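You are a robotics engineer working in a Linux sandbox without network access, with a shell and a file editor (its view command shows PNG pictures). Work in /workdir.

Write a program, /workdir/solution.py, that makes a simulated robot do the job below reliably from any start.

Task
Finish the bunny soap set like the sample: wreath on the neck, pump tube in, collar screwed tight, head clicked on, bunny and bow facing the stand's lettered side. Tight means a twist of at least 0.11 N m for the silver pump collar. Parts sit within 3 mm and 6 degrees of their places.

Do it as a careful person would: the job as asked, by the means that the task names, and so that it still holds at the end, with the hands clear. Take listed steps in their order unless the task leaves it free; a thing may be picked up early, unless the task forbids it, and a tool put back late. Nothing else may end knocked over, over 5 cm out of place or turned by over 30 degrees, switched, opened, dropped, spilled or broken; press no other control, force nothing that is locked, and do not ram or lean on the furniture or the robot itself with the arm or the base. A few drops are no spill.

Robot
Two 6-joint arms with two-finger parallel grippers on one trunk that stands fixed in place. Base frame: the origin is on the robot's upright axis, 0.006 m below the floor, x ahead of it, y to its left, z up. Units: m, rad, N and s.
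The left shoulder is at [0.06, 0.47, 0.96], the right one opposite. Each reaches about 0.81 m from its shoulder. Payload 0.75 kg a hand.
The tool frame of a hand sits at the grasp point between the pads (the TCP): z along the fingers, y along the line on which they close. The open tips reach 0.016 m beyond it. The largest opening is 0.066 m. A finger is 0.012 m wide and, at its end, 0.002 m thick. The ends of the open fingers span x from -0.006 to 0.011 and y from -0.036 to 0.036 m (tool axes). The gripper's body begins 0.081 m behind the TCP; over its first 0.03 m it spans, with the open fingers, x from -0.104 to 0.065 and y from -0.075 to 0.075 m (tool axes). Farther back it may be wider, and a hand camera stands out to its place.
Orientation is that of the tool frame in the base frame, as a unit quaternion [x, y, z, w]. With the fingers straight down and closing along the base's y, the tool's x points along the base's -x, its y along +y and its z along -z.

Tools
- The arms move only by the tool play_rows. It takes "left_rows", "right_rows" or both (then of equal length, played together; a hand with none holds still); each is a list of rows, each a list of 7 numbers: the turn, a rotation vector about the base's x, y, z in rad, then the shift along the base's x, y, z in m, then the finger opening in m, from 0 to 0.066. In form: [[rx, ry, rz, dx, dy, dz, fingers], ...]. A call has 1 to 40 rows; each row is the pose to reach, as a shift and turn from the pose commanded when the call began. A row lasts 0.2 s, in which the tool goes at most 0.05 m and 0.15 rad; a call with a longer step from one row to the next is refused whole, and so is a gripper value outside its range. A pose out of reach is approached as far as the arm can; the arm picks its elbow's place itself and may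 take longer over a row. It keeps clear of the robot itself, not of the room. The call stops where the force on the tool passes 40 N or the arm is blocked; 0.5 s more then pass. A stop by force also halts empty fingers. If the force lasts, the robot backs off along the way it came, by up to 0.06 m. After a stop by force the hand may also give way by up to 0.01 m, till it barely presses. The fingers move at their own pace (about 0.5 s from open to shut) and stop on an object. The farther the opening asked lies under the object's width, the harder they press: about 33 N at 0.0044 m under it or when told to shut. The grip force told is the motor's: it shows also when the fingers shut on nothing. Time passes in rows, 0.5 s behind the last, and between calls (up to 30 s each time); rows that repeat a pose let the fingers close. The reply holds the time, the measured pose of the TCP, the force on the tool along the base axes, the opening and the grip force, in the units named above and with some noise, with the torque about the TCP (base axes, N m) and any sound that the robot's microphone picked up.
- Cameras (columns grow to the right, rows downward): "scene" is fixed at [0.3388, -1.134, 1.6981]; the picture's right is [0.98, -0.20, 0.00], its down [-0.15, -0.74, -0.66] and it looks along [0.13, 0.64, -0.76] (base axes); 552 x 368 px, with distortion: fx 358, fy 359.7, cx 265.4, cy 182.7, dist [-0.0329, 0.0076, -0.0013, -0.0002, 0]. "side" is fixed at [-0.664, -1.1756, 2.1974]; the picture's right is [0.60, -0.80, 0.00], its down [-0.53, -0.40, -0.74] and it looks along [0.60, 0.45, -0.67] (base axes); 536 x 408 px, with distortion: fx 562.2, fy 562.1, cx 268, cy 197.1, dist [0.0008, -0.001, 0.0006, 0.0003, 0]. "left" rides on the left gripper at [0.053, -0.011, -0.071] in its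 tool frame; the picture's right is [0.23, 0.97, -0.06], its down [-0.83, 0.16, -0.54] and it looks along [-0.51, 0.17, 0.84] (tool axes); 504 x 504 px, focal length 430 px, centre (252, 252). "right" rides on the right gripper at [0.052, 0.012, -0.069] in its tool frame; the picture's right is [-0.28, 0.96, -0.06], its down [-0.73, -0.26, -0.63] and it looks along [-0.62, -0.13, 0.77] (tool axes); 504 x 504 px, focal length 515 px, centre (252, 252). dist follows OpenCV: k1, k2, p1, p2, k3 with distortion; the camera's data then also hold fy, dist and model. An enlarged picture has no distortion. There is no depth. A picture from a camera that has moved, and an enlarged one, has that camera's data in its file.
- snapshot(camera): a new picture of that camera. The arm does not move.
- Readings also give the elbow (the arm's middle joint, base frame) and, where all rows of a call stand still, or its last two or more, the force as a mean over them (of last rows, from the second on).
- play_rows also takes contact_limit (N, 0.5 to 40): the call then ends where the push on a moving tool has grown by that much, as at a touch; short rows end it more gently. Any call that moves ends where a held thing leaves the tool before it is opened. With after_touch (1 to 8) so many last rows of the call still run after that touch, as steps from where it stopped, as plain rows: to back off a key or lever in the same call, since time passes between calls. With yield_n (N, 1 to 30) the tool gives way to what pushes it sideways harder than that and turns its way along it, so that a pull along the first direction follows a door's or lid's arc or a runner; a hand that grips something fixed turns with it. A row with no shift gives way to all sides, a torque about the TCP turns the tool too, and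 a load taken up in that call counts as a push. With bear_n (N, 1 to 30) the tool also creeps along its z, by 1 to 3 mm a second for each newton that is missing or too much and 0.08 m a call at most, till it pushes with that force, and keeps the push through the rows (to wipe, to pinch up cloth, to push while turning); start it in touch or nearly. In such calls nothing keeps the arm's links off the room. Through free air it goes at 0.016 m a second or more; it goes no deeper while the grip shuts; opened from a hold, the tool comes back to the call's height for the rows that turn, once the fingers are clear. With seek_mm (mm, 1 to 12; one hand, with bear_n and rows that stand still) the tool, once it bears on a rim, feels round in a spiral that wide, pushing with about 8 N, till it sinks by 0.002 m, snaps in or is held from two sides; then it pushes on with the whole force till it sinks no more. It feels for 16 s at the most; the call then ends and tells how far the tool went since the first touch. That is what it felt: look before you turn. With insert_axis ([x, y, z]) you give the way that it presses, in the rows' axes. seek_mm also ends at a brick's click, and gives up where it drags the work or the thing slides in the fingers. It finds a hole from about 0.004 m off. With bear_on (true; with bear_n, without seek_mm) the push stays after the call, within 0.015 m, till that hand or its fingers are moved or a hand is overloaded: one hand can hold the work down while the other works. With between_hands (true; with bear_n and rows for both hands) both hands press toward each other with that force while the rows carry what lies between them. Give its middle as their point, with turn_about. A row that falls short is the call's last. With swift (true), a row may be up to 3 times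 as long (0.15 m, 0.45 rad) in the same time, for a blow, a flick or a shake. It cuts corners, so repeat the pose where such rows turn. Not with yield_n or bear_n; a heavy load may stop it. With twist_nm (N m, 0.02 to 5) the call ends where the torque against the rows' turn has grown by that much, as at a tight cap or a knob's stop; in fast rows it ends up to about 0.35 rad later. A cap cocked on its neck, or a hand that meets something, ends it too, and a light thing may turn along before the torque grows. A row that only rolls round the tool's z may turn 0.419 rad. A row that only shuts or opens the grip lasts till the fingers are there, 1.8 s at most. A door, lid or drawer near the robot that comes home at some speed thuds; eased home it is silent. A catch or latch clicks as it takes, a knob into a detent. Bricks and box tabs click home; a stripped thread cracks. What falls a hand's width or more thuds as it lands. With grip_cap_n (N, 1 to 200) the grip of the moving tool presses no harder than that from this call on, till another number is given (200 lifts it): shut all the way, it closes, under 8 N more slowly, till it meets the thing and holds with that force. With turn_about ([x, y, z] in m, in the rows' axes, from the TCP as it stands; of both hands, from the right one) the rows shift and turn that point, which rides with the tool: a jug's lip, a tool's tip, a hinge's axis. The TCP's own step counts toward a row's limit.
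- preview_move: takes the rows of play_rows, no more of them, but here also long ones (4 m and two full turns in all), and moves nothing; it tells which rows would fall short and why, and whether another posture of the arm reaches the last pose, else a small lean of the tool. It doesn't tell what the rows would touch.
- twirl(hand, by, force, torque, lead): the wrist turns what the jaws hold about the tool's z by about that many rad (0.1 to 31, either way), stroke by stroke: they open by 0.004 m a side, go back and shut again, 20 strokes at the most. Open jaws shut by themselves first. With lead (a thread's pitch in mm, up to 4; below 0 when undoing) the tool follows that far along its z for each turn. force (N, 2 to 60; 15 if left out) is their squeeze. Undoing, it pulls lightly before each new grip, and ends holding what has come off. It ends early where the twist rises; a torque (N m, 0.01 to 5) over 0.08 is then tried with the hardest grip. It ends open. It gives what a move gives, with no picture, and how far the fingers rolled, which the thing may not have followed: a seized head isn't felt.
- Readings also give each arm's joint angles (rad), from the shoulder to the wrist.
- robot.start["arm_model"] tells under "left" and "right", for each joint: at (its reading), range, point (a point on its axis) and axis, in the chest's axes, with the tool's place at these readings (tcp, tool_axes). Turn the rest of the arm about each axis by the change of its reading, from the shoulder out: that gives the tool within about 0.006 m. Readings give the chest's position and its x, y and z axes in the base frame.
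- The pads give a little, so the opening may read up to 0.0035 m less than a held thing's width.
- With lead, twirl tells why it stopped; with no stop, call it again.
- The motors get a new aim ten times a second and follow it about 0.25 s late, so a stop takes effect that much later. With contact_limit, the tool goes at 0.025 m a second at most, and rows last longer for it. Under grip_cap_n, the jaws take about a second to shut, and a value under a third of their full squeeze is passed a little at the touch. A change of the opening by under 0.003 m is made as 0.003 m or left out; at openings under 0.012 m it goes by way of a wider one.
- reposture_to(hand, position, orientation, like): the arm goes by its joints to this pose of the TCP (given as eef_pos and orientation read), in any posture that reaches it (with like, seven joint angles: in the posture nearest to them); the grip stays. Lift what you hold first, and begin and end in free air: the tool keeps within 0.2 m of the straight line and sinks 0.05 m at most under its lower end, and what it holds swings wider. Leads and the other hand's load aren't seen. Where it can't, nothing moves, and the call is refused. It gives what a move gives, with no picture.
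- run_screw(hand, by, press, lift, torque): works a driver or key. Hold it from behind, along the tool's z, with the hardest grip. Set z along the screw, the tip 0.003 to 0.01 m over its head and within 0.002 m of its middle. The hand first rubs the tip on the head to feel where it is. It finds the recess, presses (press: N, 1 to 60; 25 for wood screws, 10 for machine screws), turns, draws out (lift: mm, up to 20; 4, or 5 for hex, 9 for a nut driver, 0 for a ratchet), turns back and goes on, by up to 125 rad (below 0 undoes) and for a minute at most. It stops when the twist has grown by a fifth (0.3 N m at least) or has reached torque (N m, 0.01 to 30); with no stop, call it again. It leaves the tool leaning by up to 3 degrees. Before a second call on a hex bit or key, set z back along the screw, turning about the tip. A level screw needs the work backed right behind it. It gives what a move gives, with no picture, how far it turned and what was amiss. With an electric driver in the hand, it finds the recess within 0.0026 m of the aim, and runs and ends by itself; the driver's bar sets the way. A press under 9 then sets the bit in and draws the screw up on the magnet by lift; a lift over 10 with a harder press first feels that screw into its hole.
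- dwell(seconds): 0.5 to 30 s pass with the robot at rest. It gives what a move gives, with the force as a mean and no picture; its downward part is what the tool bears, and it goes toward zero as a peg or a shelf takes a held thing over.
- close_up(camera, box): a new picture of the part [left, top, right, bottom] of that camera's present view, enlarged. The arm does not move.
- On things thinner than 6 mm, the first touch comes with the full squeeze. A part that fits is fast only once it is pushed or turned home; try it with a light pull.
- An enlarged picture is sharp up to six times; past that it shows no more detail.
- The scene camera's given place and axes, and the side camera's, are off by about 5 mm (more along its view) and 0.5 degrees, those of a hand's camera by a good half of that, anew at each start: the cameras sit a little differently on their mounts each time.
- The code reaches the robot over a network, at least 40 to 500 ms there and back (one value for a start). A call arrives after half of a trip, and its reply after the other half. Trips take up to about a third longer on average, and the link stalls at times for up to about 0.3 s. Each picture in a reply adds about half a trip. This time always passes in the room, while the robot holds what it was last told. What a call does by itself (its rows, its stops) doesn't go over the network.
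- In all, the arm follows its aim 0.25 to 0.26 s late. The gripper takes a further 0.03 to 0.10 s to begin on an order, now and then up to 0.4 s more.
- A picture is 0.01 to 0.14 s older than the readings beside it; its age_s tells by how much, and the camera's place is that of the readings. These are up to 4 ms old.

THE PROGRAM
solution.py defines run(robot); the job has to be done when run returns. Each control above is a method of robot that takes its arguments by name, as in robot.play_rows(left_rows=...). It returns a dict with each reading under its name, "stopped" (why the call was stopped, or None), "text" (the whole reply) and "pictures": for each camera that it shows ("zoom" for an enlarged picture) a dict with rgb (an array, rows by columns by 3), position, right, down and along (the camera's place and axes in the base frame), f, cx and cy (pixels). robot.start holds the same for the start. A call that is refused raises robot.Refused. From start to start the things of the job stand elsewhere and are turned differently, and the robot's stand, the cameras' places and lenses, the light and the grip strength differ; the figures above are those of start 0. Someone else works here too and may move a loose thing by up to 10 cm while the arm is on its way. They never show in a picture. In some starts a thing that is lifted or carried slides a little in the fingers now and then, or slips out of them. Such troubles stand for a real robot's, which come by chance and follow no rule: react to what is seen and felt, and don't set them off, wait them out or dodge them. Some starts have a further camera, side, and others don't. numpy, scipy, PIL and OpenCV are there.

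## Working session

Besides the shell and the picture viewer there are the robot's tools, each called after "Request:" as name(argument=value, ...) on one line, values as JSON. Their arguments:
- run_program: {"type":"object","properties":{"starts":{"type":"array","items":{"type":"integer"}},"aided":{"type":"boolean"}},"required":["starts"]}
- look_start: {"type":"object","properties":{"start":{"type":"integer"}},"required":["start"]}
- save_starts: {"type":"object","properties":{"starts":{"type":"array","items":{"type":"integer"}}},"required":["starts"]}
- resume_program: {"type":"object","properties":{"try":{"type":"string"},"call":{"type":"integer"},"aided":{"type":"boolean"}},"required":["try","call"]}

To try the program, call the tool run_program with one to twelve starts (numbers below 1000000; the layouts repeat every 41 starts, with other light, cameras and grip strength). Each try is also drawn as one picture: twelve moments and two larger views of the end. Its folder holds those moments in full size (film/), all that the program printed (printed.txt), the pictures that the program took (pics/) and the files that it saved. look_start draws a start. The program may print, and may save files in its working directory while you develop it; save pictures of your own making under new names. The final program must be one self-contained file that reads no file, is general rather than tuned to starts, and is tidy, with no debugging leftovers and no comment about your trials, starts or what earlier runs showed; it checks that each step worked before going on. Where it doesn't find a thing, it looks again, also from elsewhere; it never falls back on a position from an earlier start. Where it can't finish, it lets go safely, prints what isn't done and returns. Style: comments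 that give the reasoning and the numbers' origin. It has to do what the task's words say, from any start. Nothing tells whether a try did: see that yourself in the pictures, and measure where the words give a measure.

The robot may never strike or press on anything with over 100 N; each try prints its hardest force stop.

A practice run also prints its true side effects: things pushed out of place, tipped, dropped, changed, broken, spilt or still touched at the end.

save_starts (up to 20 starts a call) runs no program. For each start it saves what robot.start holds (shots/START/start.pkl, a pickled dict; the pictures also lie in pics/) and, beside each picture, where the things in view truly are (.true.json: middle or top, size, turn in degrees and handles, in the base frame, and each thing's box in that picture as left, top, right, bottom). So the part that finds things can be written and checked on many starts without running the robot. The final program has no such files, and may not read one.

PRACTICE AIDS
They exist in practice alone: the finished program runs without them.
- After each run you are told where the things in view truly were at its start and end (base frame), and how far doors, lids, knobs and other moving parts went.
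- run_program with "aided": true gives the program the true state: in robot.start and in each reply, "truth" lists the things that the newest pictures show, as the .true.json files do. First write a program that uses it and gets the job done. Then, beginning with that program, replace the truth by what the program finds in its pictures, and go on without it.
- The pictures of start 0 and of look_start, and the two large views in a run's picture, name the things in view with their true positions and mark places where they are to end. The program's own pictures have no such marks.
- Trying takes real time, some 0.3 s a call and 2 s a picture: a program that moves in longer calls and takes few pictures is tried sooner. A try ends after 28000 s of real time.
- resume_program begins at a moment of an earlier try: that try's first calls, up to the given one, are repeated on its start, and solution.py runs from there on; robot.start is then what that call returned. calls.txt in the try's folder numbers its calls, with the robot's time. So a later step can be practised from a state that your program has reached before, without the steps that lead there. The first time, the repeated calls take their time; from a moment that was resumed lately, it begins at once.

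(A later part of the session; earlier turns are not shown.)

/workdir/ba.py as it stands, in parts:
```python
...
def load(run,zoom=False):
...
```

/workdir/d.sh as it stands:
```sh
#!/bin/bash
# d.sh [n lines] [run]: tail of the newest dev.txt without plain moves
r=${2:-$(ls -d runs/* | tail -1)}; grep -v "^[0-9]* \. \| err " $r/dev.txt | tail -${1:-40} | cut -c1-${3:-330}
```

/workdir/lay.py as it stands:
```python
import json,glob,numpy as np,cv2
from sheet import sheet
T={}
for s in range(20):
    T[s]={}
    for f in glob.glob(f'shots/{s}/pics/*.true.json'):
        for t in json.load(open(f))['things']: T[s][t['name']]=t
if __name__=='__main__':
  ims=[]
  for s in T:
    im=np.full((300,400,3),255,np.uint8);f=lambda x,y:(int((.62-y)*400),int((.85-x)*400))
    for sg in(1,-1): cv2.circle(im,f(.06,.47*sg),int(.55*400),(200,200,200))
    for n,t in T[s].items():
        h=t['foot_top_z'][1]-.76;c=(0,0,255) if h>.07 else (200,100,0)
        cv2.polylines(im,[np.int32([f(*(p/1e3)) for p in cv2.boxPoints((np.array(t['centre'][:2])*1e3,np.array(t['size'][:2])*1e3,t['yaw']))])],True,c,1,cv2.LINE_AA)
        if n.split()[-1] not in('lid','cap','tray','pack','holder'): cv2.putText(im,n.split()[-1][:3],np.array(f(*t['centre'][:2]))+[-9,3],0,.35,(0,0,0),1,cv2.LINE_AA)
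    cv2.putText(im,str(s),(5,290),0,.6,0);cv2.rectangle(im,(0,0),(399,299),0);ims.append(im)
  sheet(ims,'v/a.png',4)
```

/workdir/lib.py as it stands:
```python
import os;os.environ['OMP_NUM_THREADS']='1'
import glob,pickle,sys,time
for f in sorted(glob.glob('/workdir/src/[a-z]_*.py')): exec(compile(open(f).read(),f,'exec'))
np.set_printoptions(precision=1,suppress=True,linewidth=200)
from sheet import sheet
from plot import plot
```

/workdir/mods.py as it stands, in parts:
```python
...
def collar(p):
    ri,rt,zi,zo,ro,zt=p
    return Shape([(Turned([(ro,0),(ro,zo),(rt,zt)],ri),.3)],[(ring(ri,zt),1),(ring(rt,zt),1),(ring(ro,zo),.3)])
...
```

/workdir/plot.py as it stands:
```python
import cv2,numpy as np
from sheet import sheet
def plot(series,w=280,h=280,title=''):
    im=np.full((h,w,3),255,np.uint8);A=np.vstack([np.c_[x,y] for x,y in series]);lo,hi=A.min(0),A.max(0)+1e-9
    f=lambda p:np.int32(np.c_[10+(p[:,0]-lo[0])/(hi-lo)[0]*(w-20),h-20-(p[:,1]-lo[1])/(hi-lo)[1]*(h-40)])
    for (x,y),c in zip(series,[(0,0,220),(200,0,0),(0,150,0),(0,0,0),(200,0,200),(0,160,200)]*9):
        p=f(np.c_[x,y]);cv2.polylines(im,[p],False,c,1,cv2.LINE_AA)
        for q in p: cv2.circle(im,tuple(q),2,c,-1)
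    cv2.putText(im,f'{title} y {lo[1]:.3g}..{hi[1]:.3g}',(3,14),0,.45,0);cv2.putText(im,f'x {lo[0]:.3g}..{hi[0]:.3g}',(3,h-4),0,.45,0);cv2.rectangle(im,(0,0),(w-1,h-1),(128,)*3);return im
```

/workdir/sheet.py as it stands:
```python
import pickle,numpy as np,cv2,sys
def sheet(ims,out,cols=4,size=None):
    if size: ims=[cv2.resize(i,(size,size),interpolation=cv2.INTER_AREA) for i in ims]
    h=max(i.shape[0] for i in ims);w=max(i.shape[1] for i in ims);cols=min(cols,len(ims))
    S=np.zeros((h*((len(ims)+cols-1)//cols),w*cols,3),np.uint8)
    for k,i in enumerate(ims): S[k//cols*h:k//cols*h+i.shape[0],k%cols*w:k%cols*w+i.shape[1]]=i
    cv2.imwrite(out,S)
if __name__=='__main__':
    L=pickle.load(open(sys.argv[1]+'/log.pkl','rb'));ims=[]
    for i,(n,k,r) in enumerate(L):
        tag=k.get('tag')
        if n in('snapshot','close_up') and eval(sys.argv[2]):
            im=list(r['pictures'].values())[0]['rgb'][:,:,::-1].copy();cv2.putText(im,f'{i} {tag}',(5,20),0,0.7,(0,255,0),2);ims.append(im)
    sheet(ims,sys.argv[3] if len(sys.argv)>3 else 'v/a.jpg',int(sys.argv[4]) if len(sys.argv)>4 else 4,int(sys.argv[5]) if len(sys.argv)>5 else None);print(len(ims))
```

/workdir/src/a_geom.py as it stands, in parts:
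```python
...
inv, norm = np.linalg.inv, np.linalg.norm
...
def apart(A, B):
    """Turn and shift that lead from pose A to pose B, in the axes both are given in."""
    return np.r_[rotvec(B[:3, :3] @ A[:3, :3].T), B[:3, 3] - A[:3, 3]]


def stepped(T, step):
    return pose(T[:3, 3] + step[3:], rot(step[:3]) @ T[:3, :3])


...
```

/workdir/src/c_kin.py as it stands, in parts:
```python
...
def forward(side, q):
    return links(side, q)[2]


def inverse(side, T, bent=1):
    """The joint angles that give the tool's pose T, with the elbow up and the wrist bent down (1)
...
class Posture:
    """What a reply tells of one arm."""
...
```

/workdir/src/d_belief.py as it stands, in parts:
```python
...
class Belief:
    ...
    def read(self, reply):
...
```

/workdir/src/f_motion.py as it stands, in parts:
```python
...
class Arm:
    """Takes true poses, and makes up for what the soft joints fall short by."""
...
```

```bash
cd /workdir && ./d.sh 80 "" 200
```

```text
375 unloaded [ 2.4 -2.9 25.7] -0.01 [('bottle', 39.0, 1, 0.757), ('tube', 179.0, 1, 0.769), ('bow', 23.0, 1, 0.886), ('head', 40.0, 3, 0.906)]
376 ! l [395.6  95.4 934.2] F 3 -3 0 T 0.0 o 34.5 0  {'left hand out of reach, approached as far as the arm can': "row 1 (row 1: the arm can't take that pose from this posture; short by 0.0 m and 0.07
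377 open [ 2.7 -3.3  0.5] 0.0 [('bottle', 39.0, 0, 0.757), ('tube', 179.0, 0, 0.769), ('bow', 23.0, 0, 0.886), ('head', 40.0, 2, 0.906)]
379 up [-0.6 -0.7 -2.7] -0.04 [('bottle', 39.0, 0, 0.757), ('tube', 179.0, 0, 0.769), ('bow', 23.0, 0, 0.886), ('head', 40.0, 2, 0.906)]
380 fit head 0.69 chi 1 2.3d 0.4mm
380    rel head [  0.    0.  151.9] tilt 1.3746817525603625 yaw 1.7622474454110197
380 fit collar 0.55 chi 0 0.1d 0.2mm
380    rel collar [  0.1   0.  115.2] tilt 0.07506103141458471 yaw 3.14695864446899e-15
380 fit bow 0.46 chi 7 5.4d 1.5mm
380    rel bow [  0.4  -0.1 130.7] tilt 0.3829713244272678 yaw -4.857573403413518
380    rel tube [ -0.2  -0.2 126. ] tilt 0.13207681657825998 yaw -2.9404676212810792e-15
384    trimmed [ 0.  -0.   0.2  0.9 -0.2  1.3]
386 grip [ 2.4 -2.2  1.6] 0.01 [('bottle', 39.0, 0, 0.757), ('tube', 179.0, 0, 0.769), ('bow', 23.0, 0, 0.886), ('head', 40.0, 2, 0.906)]
388 lift [ 1.5 -0.8 -5.5] 0.01 [('bottle', 39.0, 1, 0.769), ('tube', 179.0, 1, 0.78), ('bow', 23.0, 1, 0.897), ('head', 40.0, 2, 0.918)]
389 ! l [394.6 100.5 941.9] F 1 -1 -6 T -0.02 o 20.5 30 {'seconds': 1} 
391 rolled [-1.9  2.  -1.7] 0.02 [('bottle', -18.0, 2, 0.779), ('tube', 122.0, 2, 0.792), ('bow', -35.0, 2, 0.909), ('head', -17.0, 1, 0.93)]
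393 rolled [-3.   2.6 -1.6] -0.01 [('bottle', -151.0, 4, 0.782), ('tube', -11.0, 4, 0.795), ('bow', -167.0, 4, 0.912), ('head', -150.0, 5, 0.932)]
393 [  46.4   31.2   64.3    3.9   86.1 -104. ]
394 fit head 0.78 chi 1 0.5d 0.6mm
394 fit collar 0.72 chi 0 0.2d 0.2mm
394 fit bow 0.28 chi 9 1.2d 0.5mm
397    trimmed [-0.1 -0.3  0.2  0.3  0.2  1.3]
398 down [ 5.6 -4.5  7.2] 0.04 [('bottle', -151.0, 1, 0.757), ('tube', -11.0, 1, 0.769), ('bow', -167.0, 1, 0.886), ('head', -150.0, 2, 0.907)]
401 free [ 0.3  0.2 -3.8] 0.02 [('bottle', -151.0, 0, 0.757), ('tube', -11.0, 0, 0.769), ('bow', -167.0, 0, 0.886), ('head', -150.0, 2, 0.906)]
401 CHECKPOINT turned
401 choose head 0.5792264277205545 (np.float64(2.2689280275926285), 0.5)
405 fit head 0.94 chi 6 0.5d 4.7mm
409    trimmed [ 0.1  0.   0.1 -0.5 -0.5  0.1]
411 grip [ 1.7 -3.5  2.1] 0.05 [('bottle', -156.0, 0, 0.757), ('tube', -17.0, 0, 0.769), ('bow', -175.0, 0, 0.886), ('head', -158.0, 2, 0.907)]
413 lift [ 0.6 -0.7 -6.3] -0.09 [('bottle', -156.0, 1, 0.781), ('tube', -17.0, 1, 0.793), ('bow', -175.0, 1, 0.91), ('head', -158.0, 1, 0.931)]
417 over [  9.1 -13.7  -0.4] 0.04 [('bottle', -157.0, 1, 0.78), ('tube', -17.0, 1, 0.792), ('bow', -175.0, 1, 0.909), ('head', -158.0, 1, 0.929)]
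418 fit head 0.68 chi 2 3.3d 3.0mm
418 fit collar 0.30 chi 4 0.3d 0.6mm
418 fit bow 0.42 chi 12 0.9d 1.1mm
418 CHECKPOINT over
420 ! r [430.4 -94.6 974.2] F -10 -14 19 T 0.01 o 40.0 0  {'right hand out of reach, approached as far as the arm can': 'row 1 (row 1: the arm would meet the other arm; short by 0.023 m and 0.052 rad)
421 fit stand 0.64 chi 1 0.1d 0.4mm
421 fit bottle 0.71 chi 4 0.8d 1.6mm
421 fit head 0.10 chi 4 0.5d 1.0mm
421 fit collar 0.66 chi 3 0.5d 0.6mm
421 fit bow 0.50 chi 1 0.4d 0.3mm
422 ! l [478.7  -2.4 951.3] F -2 21 -10 T 0.08 o 20.7 30  {'left hand out of reach, approached as far as the arm can': 'row 3 (row 3: the arm would meet the other arm; short by 0.006 m and 0.017 rad)'
423 ! l [478.7  -2.4 951.3] F -1 21 -11 T 0.07 o 20.7 30  {'left hand out of reach, approached as far as the arm can': 'row 1 (row 1: the arm would meet the other arm; short by 0.008 m and 0.017 rad)'
424 ! l [478.7  -2.4 951.3] F -1 21 -12 T 0.13 o 20.7 30  {'left hand out of reach, approached as far as the arm can': 'row 1 (row 1: the arm would meet the other arm; short by 0.033 m and 0.07 rad)'}
425 ! l [478.7  -2.4 951.2] F -2 21 -11 T 0.07 o 20.7 30  {'left hand out of reach, approached as far as the arm can': 'row 1 (row 1: the arm would meet the other arm; short by 0.032 m and 0.07 rad)'}
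426 ! l [478.7  -2.4 951.2] F -2 20 -11 T 0.12 o 20.7 30  {'left hand out of reach, approached as far as the arm can': 'row 1 (row 1: the arm would meet the other arm; short by 0.032 m and 0.07 rad)'}
427 ! l [478.7  -2.4 951.2] F -2 21 -10 T 0.08 o 20.7 30  {'left hand out of reach, approached as far as the arm can': 'row 1 (row 1: the arm would meet the other arm; short by 0.032 m and 0.07 rad)'}
428 ! l [478.7  -2.4 951.2] F -2 21 -11 T 0.08 o 20.7 30  {'left hand out of reach, approached as far as the arm can': 'row 1 (row 1: the arm would meet the other arm; short by 0.032 m and 0.07 rad)'}
429 ! l [478.7  -2.4 951.2] F -1 21 -12 T 0.09 o 20.7 30  {'left hand out of reach, approached as far as the arm can': 'row 1 (row 1: the arm would meet the other arm; short by 0.032 m and 0.07 rad)'}
430 ! l [478.7  -2.4 951.2] F -2 21 -12 T 0.1 o 20.7 30  {'left hand out of reach, approached as far as the arm can': 'row 1 (row 1: the arm would meet the other arm; short by 0.032 m and 0.07 rad)'}
431 ! l [478.7  -2.4 951.2] F -2 21 -11 T 0.1 o 20.7 30  {'left hand out of reach, approached as far as the arm can': 'row 1 (row 1: the arm would meet the other arm; short by 0.033 m and 0.07 rad)'}
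431    trimmed [-1.   0.5  5.7 32.3 28.2  1.1]
432 ! l [478.7  -2.4 951.2] F -2 22 -12 T 0.08 o 20.7 29  {'left hand out of reach, approached as far as the arm can': 'row 1 (row 1: the arm would meet the other arm; short by 0.008 m and 0.017 rad)'
432 down 4 [-1.   0.5  5.7 32.3 28.2  8.1] [ -2.1  22.1 -11.7]
433 ! l [478.7  -2.4 951.1] F 0 21 -12 T 0.08 o 20.7 30  {'left hand out of reach, approached as far as the arm can': 'row 1 (row 1: the arm would meet the other arm; short by 0.008 m and 0.017 rad)'}
433 down 2 [-1.   0.5  5.7 32.3 28.2  8. ] [ -0.5  21.3 -11.5]
434 ! l [478.7  -2.4 951.1] F -2 21 -12 T 0.09 o 20.7 30  {'left hand out of reach, approached as far as the arm can': 'row 1 (row 1: the arm would meet the other arm; short by 0.009 m and 0.017 rad)'
434 down 0 [-1.   0.5  5.7 32.3 28.2  8. ] [ -1.6  21.3 -11.6]
435 ! l [478.7  -2.4 951.1] F -2 21 -11 T 0.08 o 20.7 31  {'left hand out of reach, approached as far as the arm can': 'row 1 (row 1: the arm would meet the other arm; short by 0.009 m and 0.017 rad)'
435 down -1 [-1.   0.5  5.7 32.3 28.2  8. ] [ -1.5  20.7 -11. ]
436 ! l [478.7  -2.4 951.1] F -1 20 -10 T 0.05 o 20.7 30  {'left hand out of reach, approached as far as the arm can': 'row 1 (row 1: the arm would meet the other arm; short by 0.009 m and 0.017 rad)'
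436 down -2 [-1.   0.5  5.7 32.3 28.2  8. ] [ -1.4  20.4 -10.4]
437 ! l [478.7  -2.4 951.1] F -2 21 -11 T 0.07 o 20.7 30  {'left hand out of reach, approached as far as the arm can': 'row 1 (row 1: the arm would meet the other arm; short by 0.009 m and 0.017 rad)'
437 down -3 [-1.   0.5  5.7 32.3 28.2  8. ] [ -1.7  21.4 -11.1]
438 ! l [478.7  -2.4 951.1] F -2 21 -11 T 0.06 o 20.7 30  {'left hand out of reach, approached as far as the arm can': 'row 1 (row 1: the arm would meet the other arm; short by 0.009 m and 0.017 rad)'
438 down -4 [-1.   0.5  5.7 32.3 28.2  8. ] [ -2.   21.  -11.1]
439 ! l [478.7  -2.4 951.1] F 0 18 -11 T 0.13 o 20.7 30  {'left hand out of reach, approached as far as the arm can': 'row 1 (row 1: the arm would meet the other arm; short by 0.008 m and 0.017 rad)'}
439 down -5 [-1.   0.5  5.7 32.3 28.2  8. ] [  0.1  18.  -11.1]
440 ! l [478.8  -2.4 951.1] F 7 8 -8 T 0.16 o 20.7 30  {'left hand out of reach, approached as far as the arm can': 'row 1 (row 1: the arm would meet the other arm; short by 0.007 m and 0.017 rad)'}
440 down -6 [-1.   0.5  5.7 32.4 28.2  8. ] [ 7.3  8.1 -8.5]
441 ! l [477.5   0.1 950.3] F 16 -4 0 T 0.14 o 20.7 30  {'left hand out of reach, approached as far as the arm can': 'row 2 (row 2: the arm would meet the other arm; short by 0.008 m and 0.017 rad)'}
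441 down -7 [-1.2 -0.2  5.  33.3 30.2  7.1] [16.4 -3.5  0.5]
442 in [16.4 -3.5  0.5] 0.14 [('bottle', -150.0, 1, 0.775), ('tube', -10.0, 1, 0.787), ('bow', -167.0, 1, 0.904), ('head', -151.0, 2, 0.925)]
443    TRUE marble soap stand [0.42, -0.046, 0.765] -151.0 0 [0.757, 0.773]
443    TRUE small bunny bottle [0.48, 0.001, 0.838] -150.0 1 [0.775, 0.901]
446 free [ -2.7  25.2 -15.5] -0.06 [('bottle', -67.0, 91, 0.753), ('tube', 114.0, 91, 0.768), ('bow', 114.0, 91, 0.76), ('head', -66.0, 91, 0.769)]
447    TRUE marble soap stand [0.42, -0.046, 0.765] -151.0 0 [0.757, 0.773]
447    TRUE small bunny bottle [0.585, -0.019, 0.785] -67.0 91 [0.749, 0.821]
447 CHECKPOINT stand
447 wall 196.95993041992188 cpu 3.7140186899999996
```

```bash
cd /workdir
python3 - <<'EOF'
import pickle,numpy as np
L=pickle.load(open('/workdir/runs/023_start13/log.pkl','rb'))['log']
for n,k,r in L[:3]:
    if n!='snapshot': print(n,k,{a:b for a,b in r.items() if a.startswith('left') or a=='stopped'})
d=pickle.load(open('/workdir/runs/022_start13/cp_head3.pkl','rb'));print(d['arms']['left'])
for i,(n,k,r) in enumerate(L):
    for t in r.get('truth') or []:
        if 'plate' in t['name']: print(i+374,t['centre'],end=';')
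EOF
```

```text
play_rows {'left_rows': [[-0.0366, -0.088669, 0.026627, 0.005991, -0.00664, 0.018484, 0.0], [-0.0366, -0.088669, 0.026627, 0.005991, -0.00664, 0.018484, 0.0]]} {'stopped': None, 'left_eef_pos': [0.3953, 0.0957, 0.9338], 'left_orientation': [-0.342, 0.939, -0.01, 0.032], 'left_contact_force': [2.4, -2.9, 25.7], 'left_wrist_torque': [0.18, 0.32, -0.01], 'left_opening': 0.0204, 'left_gripper_force': 28.9, 'left_joint angles': [0.86, 0.517, 0.0, 1.251, -0.052, 1.335, 1.569], 'left_elbow': [0.19, 0.3189, 1.192], "left joints allow a turn about the tool's z of": [4.538, -1.396]}
play_rows {'left_rows': [[0.0, 0.0, 0.0, 0.0, 0.0, 0.0, 0.034], [0.0, 0.0, 0.0, 0.0, 0.0, 0.0, 0.034], [0.0, 0.0, 0.0, 0.0, 0.0, 0.0, 0.034]]} {'stopped': None, 'left_eef_pos': [0.3956, 0.0954, 0.9342], 'left_orientation': [-0.342, 0.939, -0.012, 0.032], 'left_contact_force': [2.7, -3.3, 0.5], 'left_mean force': [3.42, -3.96, 2.27], 'left_wrist_torque': [0.14, 0.07, 0.0], 'left_opening': 0.0345, 'left_gripper_force': 0.1, 'left_joint angles': [0.86, 0.515, 0.0, 1.251, -0.054, 1.332, 1.571], 'left_elbow': [0.19, 0.3189, 1.192], 'left hand out of reach, approached as far as the arm can': "row 1 (row 1: the arm can't take that pose from this posture; short by 0.0 m and 0.07 rad)", "left joints allow a turn about the tool's z of": [4.538, -1.396]}
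{'side': 'left', 'opening': 0.0, 'bias': array([-0.01588051,  0.04714459, -0.01483903,  0.03966841,  0.05453915,
       -0.05093129]), 'way': array([ 0.39100246,  1.        ,  1.        , -0.06433551, -0.04386205,
        0.8043375 ])}
374 [0.545, 0.122, 0.806];375 [0.545, 0.122, 0.806];376 [0.545, 0.122, 0.806];377 [0.545, 0.122, 0.806];378 [0.545, 0.122, 0.806];379 [0.545, 0.122, 0.806];380 [0.545, 0.122, 0.806];381 [0.545, 0.122, 0.806];382 [0.545, 0.122, 0.806];383 [0.545, 0.122, 0.806];384 [0.545, 0.122, 0.806];385 [0.545, 0.122, 0.806];386 [0.545, 0.122, 0.806];387 [0.545, 0.122, 0.806];388 [0.545, 0.122, 0.806];389 [0.545, 0.122, 0.806];390 [0.545, 0.122, 0.806];391 [0.545, 0.122, 0.806];392 [0.545, 0.122, 0.806];393 [0.545, 0.122, 0.806];394 [0.545, 0.122, 0.806];395 [0.545, 0.122, 0.806];396 [0.545, 0.122, 0.806];397 [0.545, 0.122, 0.806];398 [0.545, 0.122, 0.806];399 [0.545, 0.122, 0.806];400 [0.545, 0.122, 0.806];401 [0.545, 0.122, 0.806];402 [0.545, 0.122, 0.806];403 [0.545, 0.122, 0.806];404 [0.545, 0.122, 0.806];405 [0.545, 0.122, 0.806];406 [0.545, 0.122, 0.806];407 [0.545, 0.122, 0.806];408 [0.545, 0.122, 0.806];409 [0.545, 0.122, 0.806];410 [0.545, 0.122, 0.806];411 [0.545, 0.122, 0.806];412 [0.545, 0.122, 0.806];413 [0.545, 0.122, 0.806];414 [0.545, 0.122, 0.806];415 [0.545, 0.122, 0.806];416 [0.545, 0.122, 0.806];417 [0.545, 0.122, 0.806];418 [0.545, 0.122, 0.806];419 [0.545, 0.122, 0.806];420 [0.545, 0.122, 0.806];421 [0.545, 0.122, 0.806];422 [0.545, 0.122, 0.806];423 [0.545, 0.122, 0.806];424 [0.545, 0.122, 0.806];425 [0.545, 0.122, 0.806];426 [0.545, 0.122, 0.806];427 [0.545, 0.122, 0.806];428 [0.545, 0.122, 0.806];429 [0.545, 0.122, 0.806];430 [0.545, 0.122, 0.806];431 [0.545, 0.122, 0.806];432 [0.545, 0.122, 0.806];433 [0.545, 0.122, 0.806];434 [0.545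, 0.122, 0.806];435 [0.545, 0.122, 0.806];436 [0.545, 0.122, 0.806];437 [0.545, 0.122, 0.806];438 [0.545, 0.122, 0.806];439 [0.545, 0.122, 0.806];440 [0.545, 0.122, 0.806];441 [0.545, 0.122, 0.806];442 [0.545, 0.122, 0.806];443 [0.545, 0.122, 0.806];444 [0.545, 0.122, 0.806];
```

```bash
cd /workdir && python3 - <<'EOF'
from lib import *
for f in ['010_start13/cp_survey','010_start13/cp_wreath','010_start13/cp_tube','011_start13/cp_collar0','017_start13/cp_held','018_start13/cp_tight','021_start13/cp_bow0','021_start13/cp_head0','022_start13/cp_head1','022_start13/cp_head2','022_start13/cp_head3','023_start13/cp_turned']:
    d=pickle.load(open(f'runs/{f}.pkl','rb'));print(f,d['arms']['left']['bias']*1e3,d['arms']['right']['bias']*1e3)
# accumulate the commands
D=pickle.load(open('runs/010_start13/log.pkl','rb'));C=Posture(D['start'],'left').read
for i,(n,k,r) in enumerate(D['log']):
    if 'left_rows' in k:
        w=np.array(k['left_rows'][-1]);C=stepped(C,w[:6]);p=Posture(r,'left')
        if i<66: print(i+1,len(k['left_rows']),(inverse('left',C)-inverse('left',p.read))*1e3,w[3:6]*1e3,round(norm(w[:3]),3))
EOF
```

```text
010_start13/cp_survey [-3.1 -0.4 -8.7  3.   6.9 -1.1] [  9.8  -1.6   3.4 -15.3  -8.5  12.6]
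010_start13/cp_wreath [  5.5 -12.8  -7.9 -13.8  -1.    8.8] [  9.8  -1.6   3.4 -15.3  -8.5  12.6]
010_start13/cp_tube [  8.2 -15.    4.5 -17.4 -10.2   6.2] [  9.8  -1.6   3.4 -15.3  -8.5  12.6]
011_start13/cp_collar0 [  7.5  -7.3  -5.6 -14.7  -1.7   8.6] [  9.8  -1.6   3.4 -15.3  -8.5  12.6]
017_start13/cp_held [  6.7 -39.    4.  -12.3  -8.4  -3.7] [ -2.1 -10.8 -10.4  -4.1   7.5  -5.2]
018_start13/cp_tight [  4.6 -39.9   9.8 -12.4 -16.1 -11.5] [ -2.1 -10.8 -10.4  -4.1   7.5  -5.2]
021_start13/cp_bow0 [ -1.5   5.8 -99.   -4.4  90.5 -26.2] [-11.3   6.1  10.9  -1.1  -6.7 -11.3]
021_start13/cp_head0 [  1.1  20.7 -79.   -2.5  79.4 -28. ] [-9.2  4.9  8.3 -3.  -5.6 -8.2]
022_start13/cp_head1 [-14.9  -9.5 -66.5  39.9  54.9 -46.1] [-9.2  4.9  8.3 -3.  -5.6 -8.2]
022_start13/cp_head2 [-18.2  -2.  -51.5  40.8  48.3 -47.3] [-9.2  4.9  8.3 -3.  -5.6 -8.2]
022_start13/cp_head3 [-15.9  47.1 -14.8  39.7  54.5 -50.9] [-9.2  4.9  8.3 -3.  -5.6 -8.2]
023_start13/cp_turned [ -14.9    1.3 -141.7   40.5  152.9  -52.7] [-9.2  4.9  8.3 -3.  -5.6 -8.2]
13 2 [ -0.2  -2.4 -11.4   1.3   6.8  -0.2] [ 0.4 -0.4  7.5] 0.005
14 10 [  5.    5.4  -9.  -12.    0.8  -0.8] [  2.3 -44.5  -3.4] 0.83
15 2 [  7.8 -16.3   2.1 -12.8  -4.9   0.3] [-0.9  0.8  6.6] 0.027
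19 9 [  1.1   7.7 -12.6   0.4   3.2   1.6] [-35.6 -61.2 -18. ] 0.713
20 2 [ -3.5  10.1 -15.5   5.5   9.7  -0.3] [-1.   0.1 -0.8] 0.022
25 3 [ -3.5  10.1 -15.5   5.5   9.7  -0.3] [0. 0. 0.] 0.0
26 10 [  8.3  12.9 -16.8 -21.9  -8.3  21. ] [  16.9   51.5 -203.7] 0.856
27 2 [  8.9  15.5 -17.  -25.1  -4.5  27.1] [ 1.2 -2.5 -0.8] 0.028
29 3 [  9.3  18.6 -10.1 -18.4  -0.5  19.8] [ -5.9   4.7 -23.7] 0.02
30 2 [  7.9  15.1 -12.5 -14.8  -6.2  12.1] [ -0.3  -1.1 -12.1] 0.009
31 1 [  5.8  13.8 -12.7 -20.1  -6.5  22.3] [ 1.1 -1.4  0.1] 0.009
32 1 [  4.1  14.  -13.  -25.6  -8.6  26.5] [1.9 0.3 0. ] 0.009
33 1 [  4.7  12.8 -12.9 -24.2   1.2  23.4] [1.4 0.2 0. ] 0.004
34 1 [  5.8  13.  -13.2 -24.3   3.6  24.3] [-1.5  1.5 -0.1] 0.011
36 2 [  6.4  16.  -10.8 -24.4  -1.6  23.6] [ 0.3 -0.9 -9.4] 0.004
37 1 [  6.6  15.9 -12.1 -21.1   1.9  20.7] [-1.2  0.8 -5.7] 0.005
38 1 [  7.2  14.1 -14.7 -18.4  -0.3  18.9] [-0.1 -1.  -1.2] 0.003
39 1 [  7.4  13.2 -13.8 -18.5  -5.   18.7] [ 0.1 -0.7  0. ] 0.003
40 1 [  7.4  14.6 -15.2 -23.   -5.   22.7] [ 0.4 -0.6  0. ] 0.004
41 1 [  8.   14.5 -15.1 -29.3  -7.1  26.3] [0.9 0.1 0. ] 0.005
43 3 [  7.6  14.8 -15.7 -24.2  -4.2  26.8] [0. 0. 0.] 0.0
45 4 [  6.5 -14.1 -18.3 -18.3   0.7  18.2] [ 3.4 -5.  41.1] 0.025
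47 7 [  7.  -16.5 -12.3 -17.3  -3.6  15.5] [ -1.6   2.9 121.5] 0.0
48 4 [  5.7   8.  -18.2 -10.3   5.4   5. ] [ 99.6 -13.9  -9.3] 0.159
49 2 [  5.3   7.6 -14.9 -15.1   2.5   6.6] [-0.4  0.2 -0.6] 0.011
51 2 [  4.6   7.9   1.5 -16.4  -6.7   7.3] [ -0.9   3.1 -17.1] 0.002
52 1 [  5.1   8.1  -1.  -17.6  -3.8  10.1] [ 0.1  0.7 -6.4] 0.002
53 1 [  5.8   8.2  -0.8 -19.   -3.6  14.2] [ 0.  -0.1 -3.3] 0.003
54 1 [  5.4   9.6  -2.6 -13.7  -3.1   6.1] [-0.2  0.  -4.1] 0.003
55 1 [  4.9  10.1  -5.1 -12.6  -2.5   5.3] [-0.8 -1.2 -4.2] 0.012
56 1 [  4.8   9.   -2.1 -16.1  -5.8  11.3] [ 1.   0.2 -6.5] 0.004
57 1 [  6.2   9.1  -2.2 -19.7  -7.2  15. ] [ 0.3  0.6 -7.3] 0.006
58 1 [  5.   10.1  -2.9 -15.   -1.2  14.1] [ 0.1 -0.3 -3. ] 0.004
60 3 [  4.9   9.2  -1.9 -15.   -1.2  14. ] [0. 0. 0.] 0.0
61 7 [  5.4 -22.4 -15.  -16.3   2.1  10.1] [ 2.3 -2.3 63.6] 0.027
62 3 [  5.4 -22.3 -14.8 -16.3   1.8  10.1] [0. 0. 0.] 0.0
64 3 [  6.1 -19.  -10.  -17.6   0.8  11. ] [0. 0. 0.] 0.0
65 2 [  5.5 -20.4 -18.6 -16.4   8.2   9.5] [-0.3  0.5 22.9] 0.0
66 8 [  9.2 -18.   12.6 -14.2 -14.3  13. ] [-53.  126.3  -3.2] 0.033
```

```bash
cd /workdir && cat > acc.py <<'EOF'
from lib import *
def acc(run,off,side='left',lim=9):
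    D=pickle.load(open(f'runs/{run}/log.pkl','rb'));C=None;prev=np.zeros(6);t=0
    for i,(n,k,r) in enumerate(D['log']):
        if side+'_rows' in k:
            p=Posture(r,side)
            if C is None: C=p.read;t=r['time'];last=p;continue
            w=np.array(k[side+'_rows'][-1]);C=stepped(C,w[:6]);e=apart(p.read,C)*1e3
            if abs(e-prev)[3:].max()>lim: print(i+1+off,len(k[side+'_rows']),round(r['time']-t,1),'cmd',w[:6]*1e3,'lead',e,'F',p.force)
            prev=e;last=p
        t=r.get('time',t)
acc('021_start13',220);print();acc('022_start13',312);print();acc('023_start13',373)
EOF
python3 acc.py | head -40
```

```text
225 9 2.5 cmd [-2.9 -0.1  2.8 -2.4  2.  71.2] lead [-17.  -19.4  -3.2   0.2   0.   11.3] F [ 0.7  0.2 -2.6]
234 17 4.2 cmd [  78.2  -17.1 1470.8 -109.2  -74.3 -144. ] lead [-30.4   9.5   0.8   1.8  -3.8  -2.8] F [-2.6  3.2  0.7]
247 4 1.9 cmd [-23.8 -12.8   1.1   2.3  -4.1  43.4] lead [-51.7  -2.1  -3.3   2.3  -7.   10.7] F [-0.7  1.2 -4.6]
250 12 3.1 cmd [ -3.   32.1 911.2 117.3  46.6 -13.9] lead [-36.  -16.5  -2.3   0.5   0.   -1.8] F [-6.6  6.2 -2. ]
265 1 1.6 cmd [-23.5 -16.   -2.7  -0.2  -0.6  10.4] lead [-53.1 -24.4  -1.2   0.5   0.2   8.7] F [ 5.3 -6.8 -0.4]
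267 1 0.9 cmd [ 18.1   8.6  -1.2  -0.1   1.3 -11.3] lead [-32.6 -14.4   2.1   0.1   1.1  -2.1] F [ 3.  -3.3  2.3]
275 7 2.1 cmd [-20.1 -18.1  -1.2  -0.7   0.9  64.2] lead [-54.2 -30.9   4.7   1.4   0.4  12.2] F [ 0.4 -0.3 -3.6]
278 12 3.7 cmd [  1.4  -6.8 492.7 -62.4 264.5  93.8] lead [-25.4 -18.7  -0.2   2.2   0.9  -4.8] F [-3.7  1.6 -3.9]

324 2 1.1 cmd [ 20.7  28.7  -3.   -5.5   9.2 -13. ] lead [ 21.3  49.8   3.5  -4.8  13.1 -21.6] F [-0.9 -4.9 27.2]
333 4 1.9 cmd [-26.5 -11.5  -5.5   2.9  -6.1  42.7] lead [-43.4 -12.1   7.8   2.8  -4.5  15.9] F [ 1.6 -4.1 -3.8]
335 13 4.3 cmd [-30.  -46.  -23.4  96.2  54.9 166.1] lead [-19.7 -11.2  -6.2   0.7  -2.3   6. ] F [-5.7  6.3 -2.5]

378 4 1.8 cmd [-23.2 -18.3  -7.2   1.4  -2.1  43.6] lead [-19.2 -12.4   1.1   5.9  -7.6  40.7] F [-0.6 -0.7 -2.7]
381 2 2.1 cmd [-14.6  59.7  -2.1   3.8  -1.9   2.7] lead [ 3.8  7.6 -0.3  6.  -6.1 26.4] F [-5.2  7.4 -1.7]
387 3 1.6 cmd [-11.8 -10.1  -3.9  -0.1  -0.1  28.1] lead [-22.7 -18.4  -4.9   5.4  -7.4  43.1] F [ 1.5 -0.8 -5.5]
390 8 2.3 cmd [  18.1  -14.7 -999.7    0.     0.     0. ] lead [ -0.7 -27.5  -5.1   5.7  -5.9  31.3] F [-1.9  2.  -1.7]
400 6 1.9 cmd [-5.4 -5.7 -5.6 -1.8  2.2 44.3] lead [-51.5 -42.5  -4.9   3.7  -6.3  40.2] F [ 0.3  0.2 -3.8]
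403 25 5.8 cmd [-494.4   43.9 2299.    18.    -4.9  -10.4] lead [ -2.  -22.   12.9   7.1  -6.9  27.7] F [-4.5  5.7 -1.7]
407 2 1.1 cmd [ 20.5  17.8  -5.   -0.5   0.6 -24.6] lead [ 14.3 -11.6   6.1   3.9  -4.9  20.7] F [ 0.5 -1.3  3.3]
412 4 1.8 cmd [-18.9 -12.2   0.5  -0.3   0.2  41.2] lead [-18.3 -38.6   9.3   6.8  -6.7  41.2] F [ 0.6 -0.7 -6.3]
416 3 1.3 cmd [-10.2  -8.   -5.6  -2.5  -0.9 -21.1] lead [-26.5 -39.9   5.2   3.   -4.8  48.8] F [  9.1 -13.7  -0.4]
422 6 2.0 cmd [ 41.7  -2.5 -86.9 -30.8 -33.7  -5.7] lead [  24.3  -60.3 -218.4  -64.1  -69.4   47.2] F [ -2.2  20.9 -10.2]
423 6 0.9 cmd [ 18.7 -13.9 -96.9 -36.5 -29.1  -0.8] lead [  41.1  -73.2 -313.8 -100.6  -98.5   46.4] F [ -1.2  21.4 -10.6]
424 1 0.9 cmd [  6.4  -9.8 -68.  -26.9 -17.5   0.5] lead [  46.5  -83.4 -381.8 -127.6 -116.    46.9] F [ -1.   20.7 -11.5]
425 1 0.9 cmd [  5.9 -10.2 -68.  -27.8 -16.1   0.5] lead [  49.7  -93.5 -450.4 -155.4 -132.1   47.6] F [ -1.5  21.1 -10.6]
426 1 0.9 cmd [  6.1  -9.5 -67.9 -28.7 -14.6   0.4] lead [  56.6 -104.  -517.7 -184.1 -146.7   48. ] F [ -1.8  20.5 -11.3]
427 1 0.9 cmd [  6.9 -10.3 -67.3 -29.5 -12.9   0.4] lead [  62.7 -114.5 -585.  -213.5 -159.7   48.3] F [ -2.3  21.2 -10. ]
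428 1 0.9 cmd [  6.4 -10.6 -67.2 -30.1 -11.4   0.4] lead [  68.9 -125.6 -654.2 -243.6 -171.1   48.7] F [ -1.5  20.7 -10.8]
429 1 0.9 cmd [  6.4 -11.3 -68.5 -30.6  -9.9   0.3] lead [  74.7 -137.2 -722.7 -274.3 -181.    49. ] F [ -1.4  21.1 -11.7]
430 1 0.9 cmd [  5.8 -11.7 -68.5 -31.1  -8.4   0.3] lead [  80.1 -149.4 -791.1 -305.4 -189.4   49.4] F [ -1.9  21.3 -11.7]
431 1 0.9 cmd [  5.3 -12.  -68.4 -31.5  -6.8   0.3] lead [  85.1 -162.1 -859.4 -336.9 -196.2   49.7] F [ -1.5  21.2 -11.1]
432 6 0.9 cmd [ 13.9 -20.9 -95.4 -46.3  -8.8  -4.1] lead [ 100.  -180.9 -955.1 -383.3 -205.1   45.7] F [ -2.1  22.1 -11.7]
433 6 0.9 cmd [  6.6 -21.8 -97.6 -47.3  -6.6  -5.5] lead [  108.5  -204.2 -1052.2  -430.6  -211.7    40.2] F [ -0.5  21.3 -11.5]
434 6 1.0 cmd [  7.5 -22.3 -97.2 -47.9  -2.8  -7.7] lead [  118.1  -227.6 -1149.   -478.5  -214.5    32.5] F [ -1.6  21.3 -11.6]
435 6 0.9 cmd [  6.4 -22.8 -97.5 -48.3   0.9  -8.8] lead [  126.9  -252.1 -1245.9  -526.8  -213.6    23.7] F [ -1.5  20.7 -11. ]
436 6 0.9 cmd [  6.7 -23.6 -98.  -48.3   4.8 -10.6] lead [  136.5  -277.3 -1343.3  -575.   -208.8    13.2] F [ -1.4  20.4 -10.4]
437 6 0.9 cmd [  6.8 -24.4 -98.7 -47.9   8.8 -12.3] lead [  146.4  -303.2 -1441.4  -623.   -200.      0.9] F [ -1.7  21.4 -11.1]
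438 6 0.9 cmd [  4.3 -24.1 -99.5 -47.4  12.5 -12.9] lead [  154.1  -331.1 -1539.8  -670.4  -187.6   -12. ] F [ -2.   21.  -11.1]
439 6 0.9 cmd [   2.6  -24.  -100.5  -46.6   16.3  -13.9] lead [  160.1  -360.3 -1638.8  -717.   -171.3   -25.9] F [  0.1  18.  -11.1]
```

```bash
cd /workdir && python3 - <<'EOF'
from lib import *
d=pickle.load(open('runs/018_start13/cp_tight.pkl','rb'))['arms']['left']
D=pickle.load(open('runs/021_start13/log.pkl','rb'));C=None
for i,(n,k,r) in enumerate(D['log'][:46]):
    if 'left_eef_pos' in r:
        p=Posture(r,'left');q=inverse('left',p.read)
        if C is None: C=forward('left',q+d['bias']+Arm.PLAY*d['way'])
        elif 'left_rows' in k: C=stepped(C,np.array(k['left_rows'][-1][:6]))
        if i<17 or i>40: print(i+221,n,'left_rows' in k,(inverse('left',C)-q)*1e3,p.read[:3,3]*1e3)
EOF
```

```text
221 play_rows True [  4.6 -47.5   3.8 -14.9 -13.6 -12.4] [394.  101.9 900.6]
222 play_rows True [  5.  -47.4   3.4 -16.1 -14.9 -11.9] [393.7 102.1 900.6]
223 play_rows False [  5.  -47.4   3.4 -16.1 -14.9 -11.9] [393.7 102.1 900.6]
224 play_rows False [  5.  -47.4   3.4 -16.1 -14.9 -11.9] [393.7 102.1 900.6]
225 play_rows True [  4.9 -57.3 -19.2 -16.7  -5.5 -16.9] [391.4 103.9 960.5]
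226 play_rows True [  5.  -57.5 -17.5 -16.7  -7.  -17.1] [391.5 103.9 960.9]
227 play_rows False [  5.  -57.5 -17.5 -16.7  -7.  -17.1] [391.5 103.9 960.9]
228 play_rows False [  5.  -57.5 -17.5 -16.7  -7.  -17.1] [391.5 103.9 960.9]
229 reposture_to False [  5.  -57.5 -17.5 -16.7  -7.  -17.1] [391.5 103.9 960.9]
230 play_rows False [  4.9 -57.8 -16.7 -16.7  -7.5 -17.3] [391.5 103.8 961. ]
231 play_rows False [  5.  -57.5 -17.3 -16.7  -7.3 -17.1] [391.5 103.9 961. ]
233 play_rows True [  5.  -57.5 -17.3 -16.7  -7.3 -17.1] [391.5 103.9 961. ]
234 play_rows True [  8.1  -5.8 -62.9 -35.9  73.7   5.4] [280.6  33.4 830.6]
235 play_rows True [ 12.1  -4.5 -62.5 -34.4  77.4  -2.4] [280.9  39.6 827.1]
237 play_rows True [ 12.1  -5.9 -47.7 -34.1  75.9   0.3] [279.7  37.5 806.2]
262 play_rows True [ -1.6  15.9 -92.9  -4.   87.7 -25.2] [394.9  93.4 915. ]
265 play_rows True [ -1.1  -9.1 -88.2  -4.8  94.9 -26.8] [396.1  91.4 914.1]
266 play_rows True [ -0.5  -8.3 -86.5 -11.3  97.2 -26.7] [395.   92.4 913.2]
```

```bash
cd /workdir
python3 lay.py
```

```text
(no output)
```

View /workdir/v/a.png

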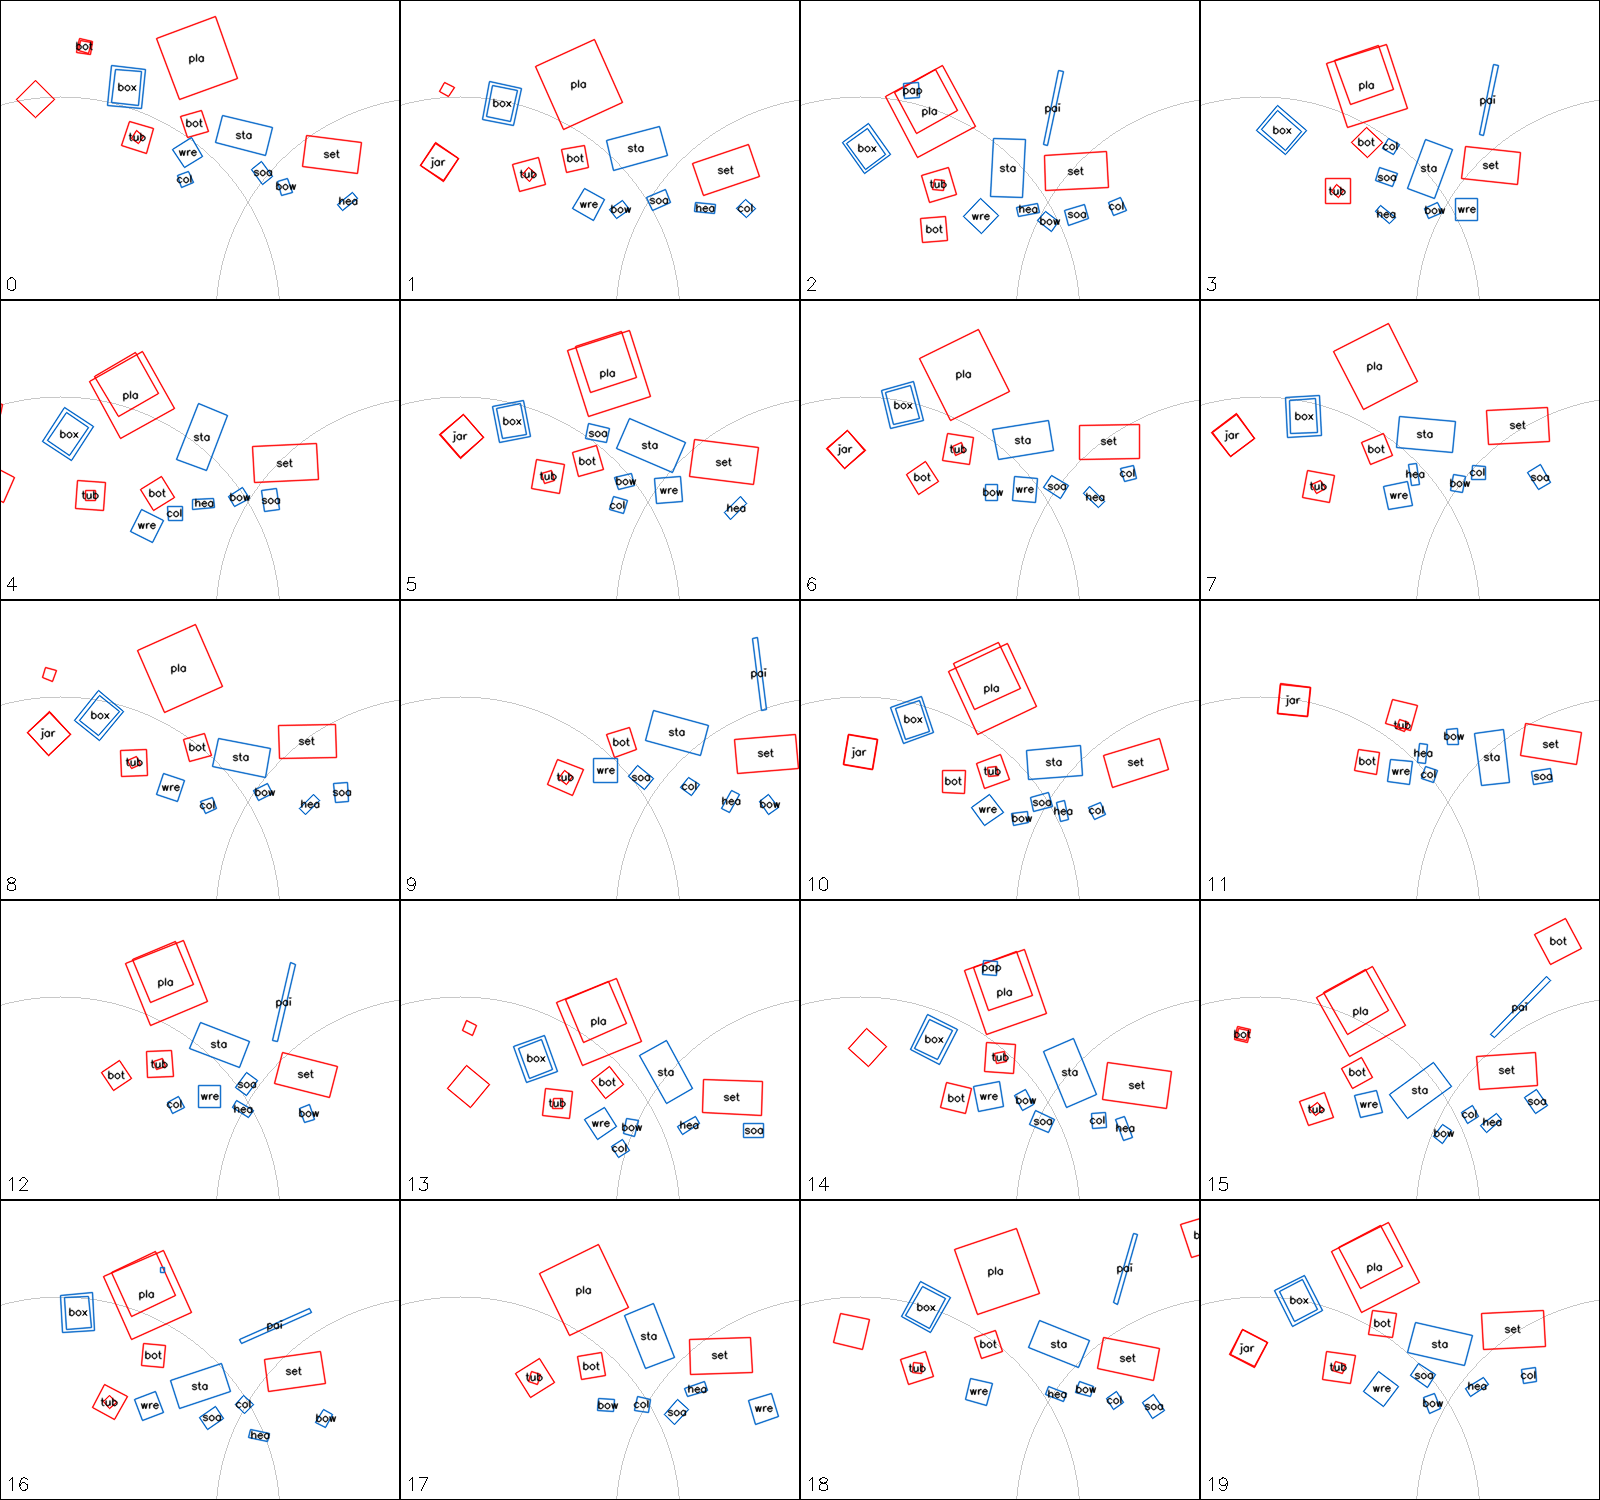

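```bash
cd /workdir
python3 - <<'EOF'
import pickle,cv2,numpy as np
from sheet import sheet
ims=[]
F=[f for f in pickle.load(open('/workdir/runs/010_start13/fits.pkl','rb')) if f[1]=='wreath']
print([(f[0],f[2] and round(f[2],2)) for f in F])
for f in F:
    if f[0] in(28,63): ims.append(cv2.imdecode(f[3],1))
L=pickle.load(open('/workdir/runs/004_start14/log.pkl','rb'))
print([(i,k.get('tag')) for i,(n,k,r) in enumerate(L) if n=='close_up'])
for i,(n,k,r) in enumerate(L):
    if n=='close_up' and ('sample' in str(k.get('tag')) or 'set' in str(k.get('tag'))): ims.append(r['pictures']['zoom']['rgb'][:,:,::-1])
sheet(ims[:6],'v/a.jpg',3,440)
EOF
cat f6.py | head -40; ls runs/004_start14 runs/006_start15
```

```text
[(3, None), (8, None), (16, None), (21, None), (28, np.float64(0.92)), (35, np.float64(0.84)), (42, np.float64(0.82)), (44, np.float64(0.82)), (46, np.float64(0.85)), (50, np.float64(0.63)), (59, np.float64(0.73)), (63, np.float64(0.89)), (88, None), (104, np.float64(0.92))]
[(4, 'fing'), (7, 'fing'), (10, 'fing'), (12, 'fing'), (16, 'collar'), (19, 'collar'), (22, 'collar'), (26, 'head'), (29, 'head'), (32, 'head'), (36, 'stand'), (39, 'stand'), (43, 'set'), (46, 'set'), (49, 'set'), (52, 'set'), (57, 'bottle'), (60, 'bottle'), (63, 'bottle'), (66, 'bottle'), (70, 'tube'), (73, 'tube'), (76, 'tube'), (79, 'tube'), (83, 'wreath'), (86, 'wreath'), (89, 'wreath'), (93, 'bow'), (96, 'bow'), (100, 'soap'), (103, 'soap')]
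from shp2 import *
par=loadpar();Ds=[dataset(r) for r in('runs/006_start15','runs/006_start2','runs/004_start14')]
for W in (4,3,2,1.5,1,1): solve(Ds,par,W,shape=['bow'])
print(par['bow'])
save(Ds,par);show(Ds,par,['bow'],8,size=350)
runs/004_start14:
calls.txt
ds.pkl
film
film.png
log.pkl
pics
printed.txt
solution.py

runs/006_start15:
calls.txt
ds.pkl
film
film.png
log.pkl
pics
printed.txt
solution.py
```

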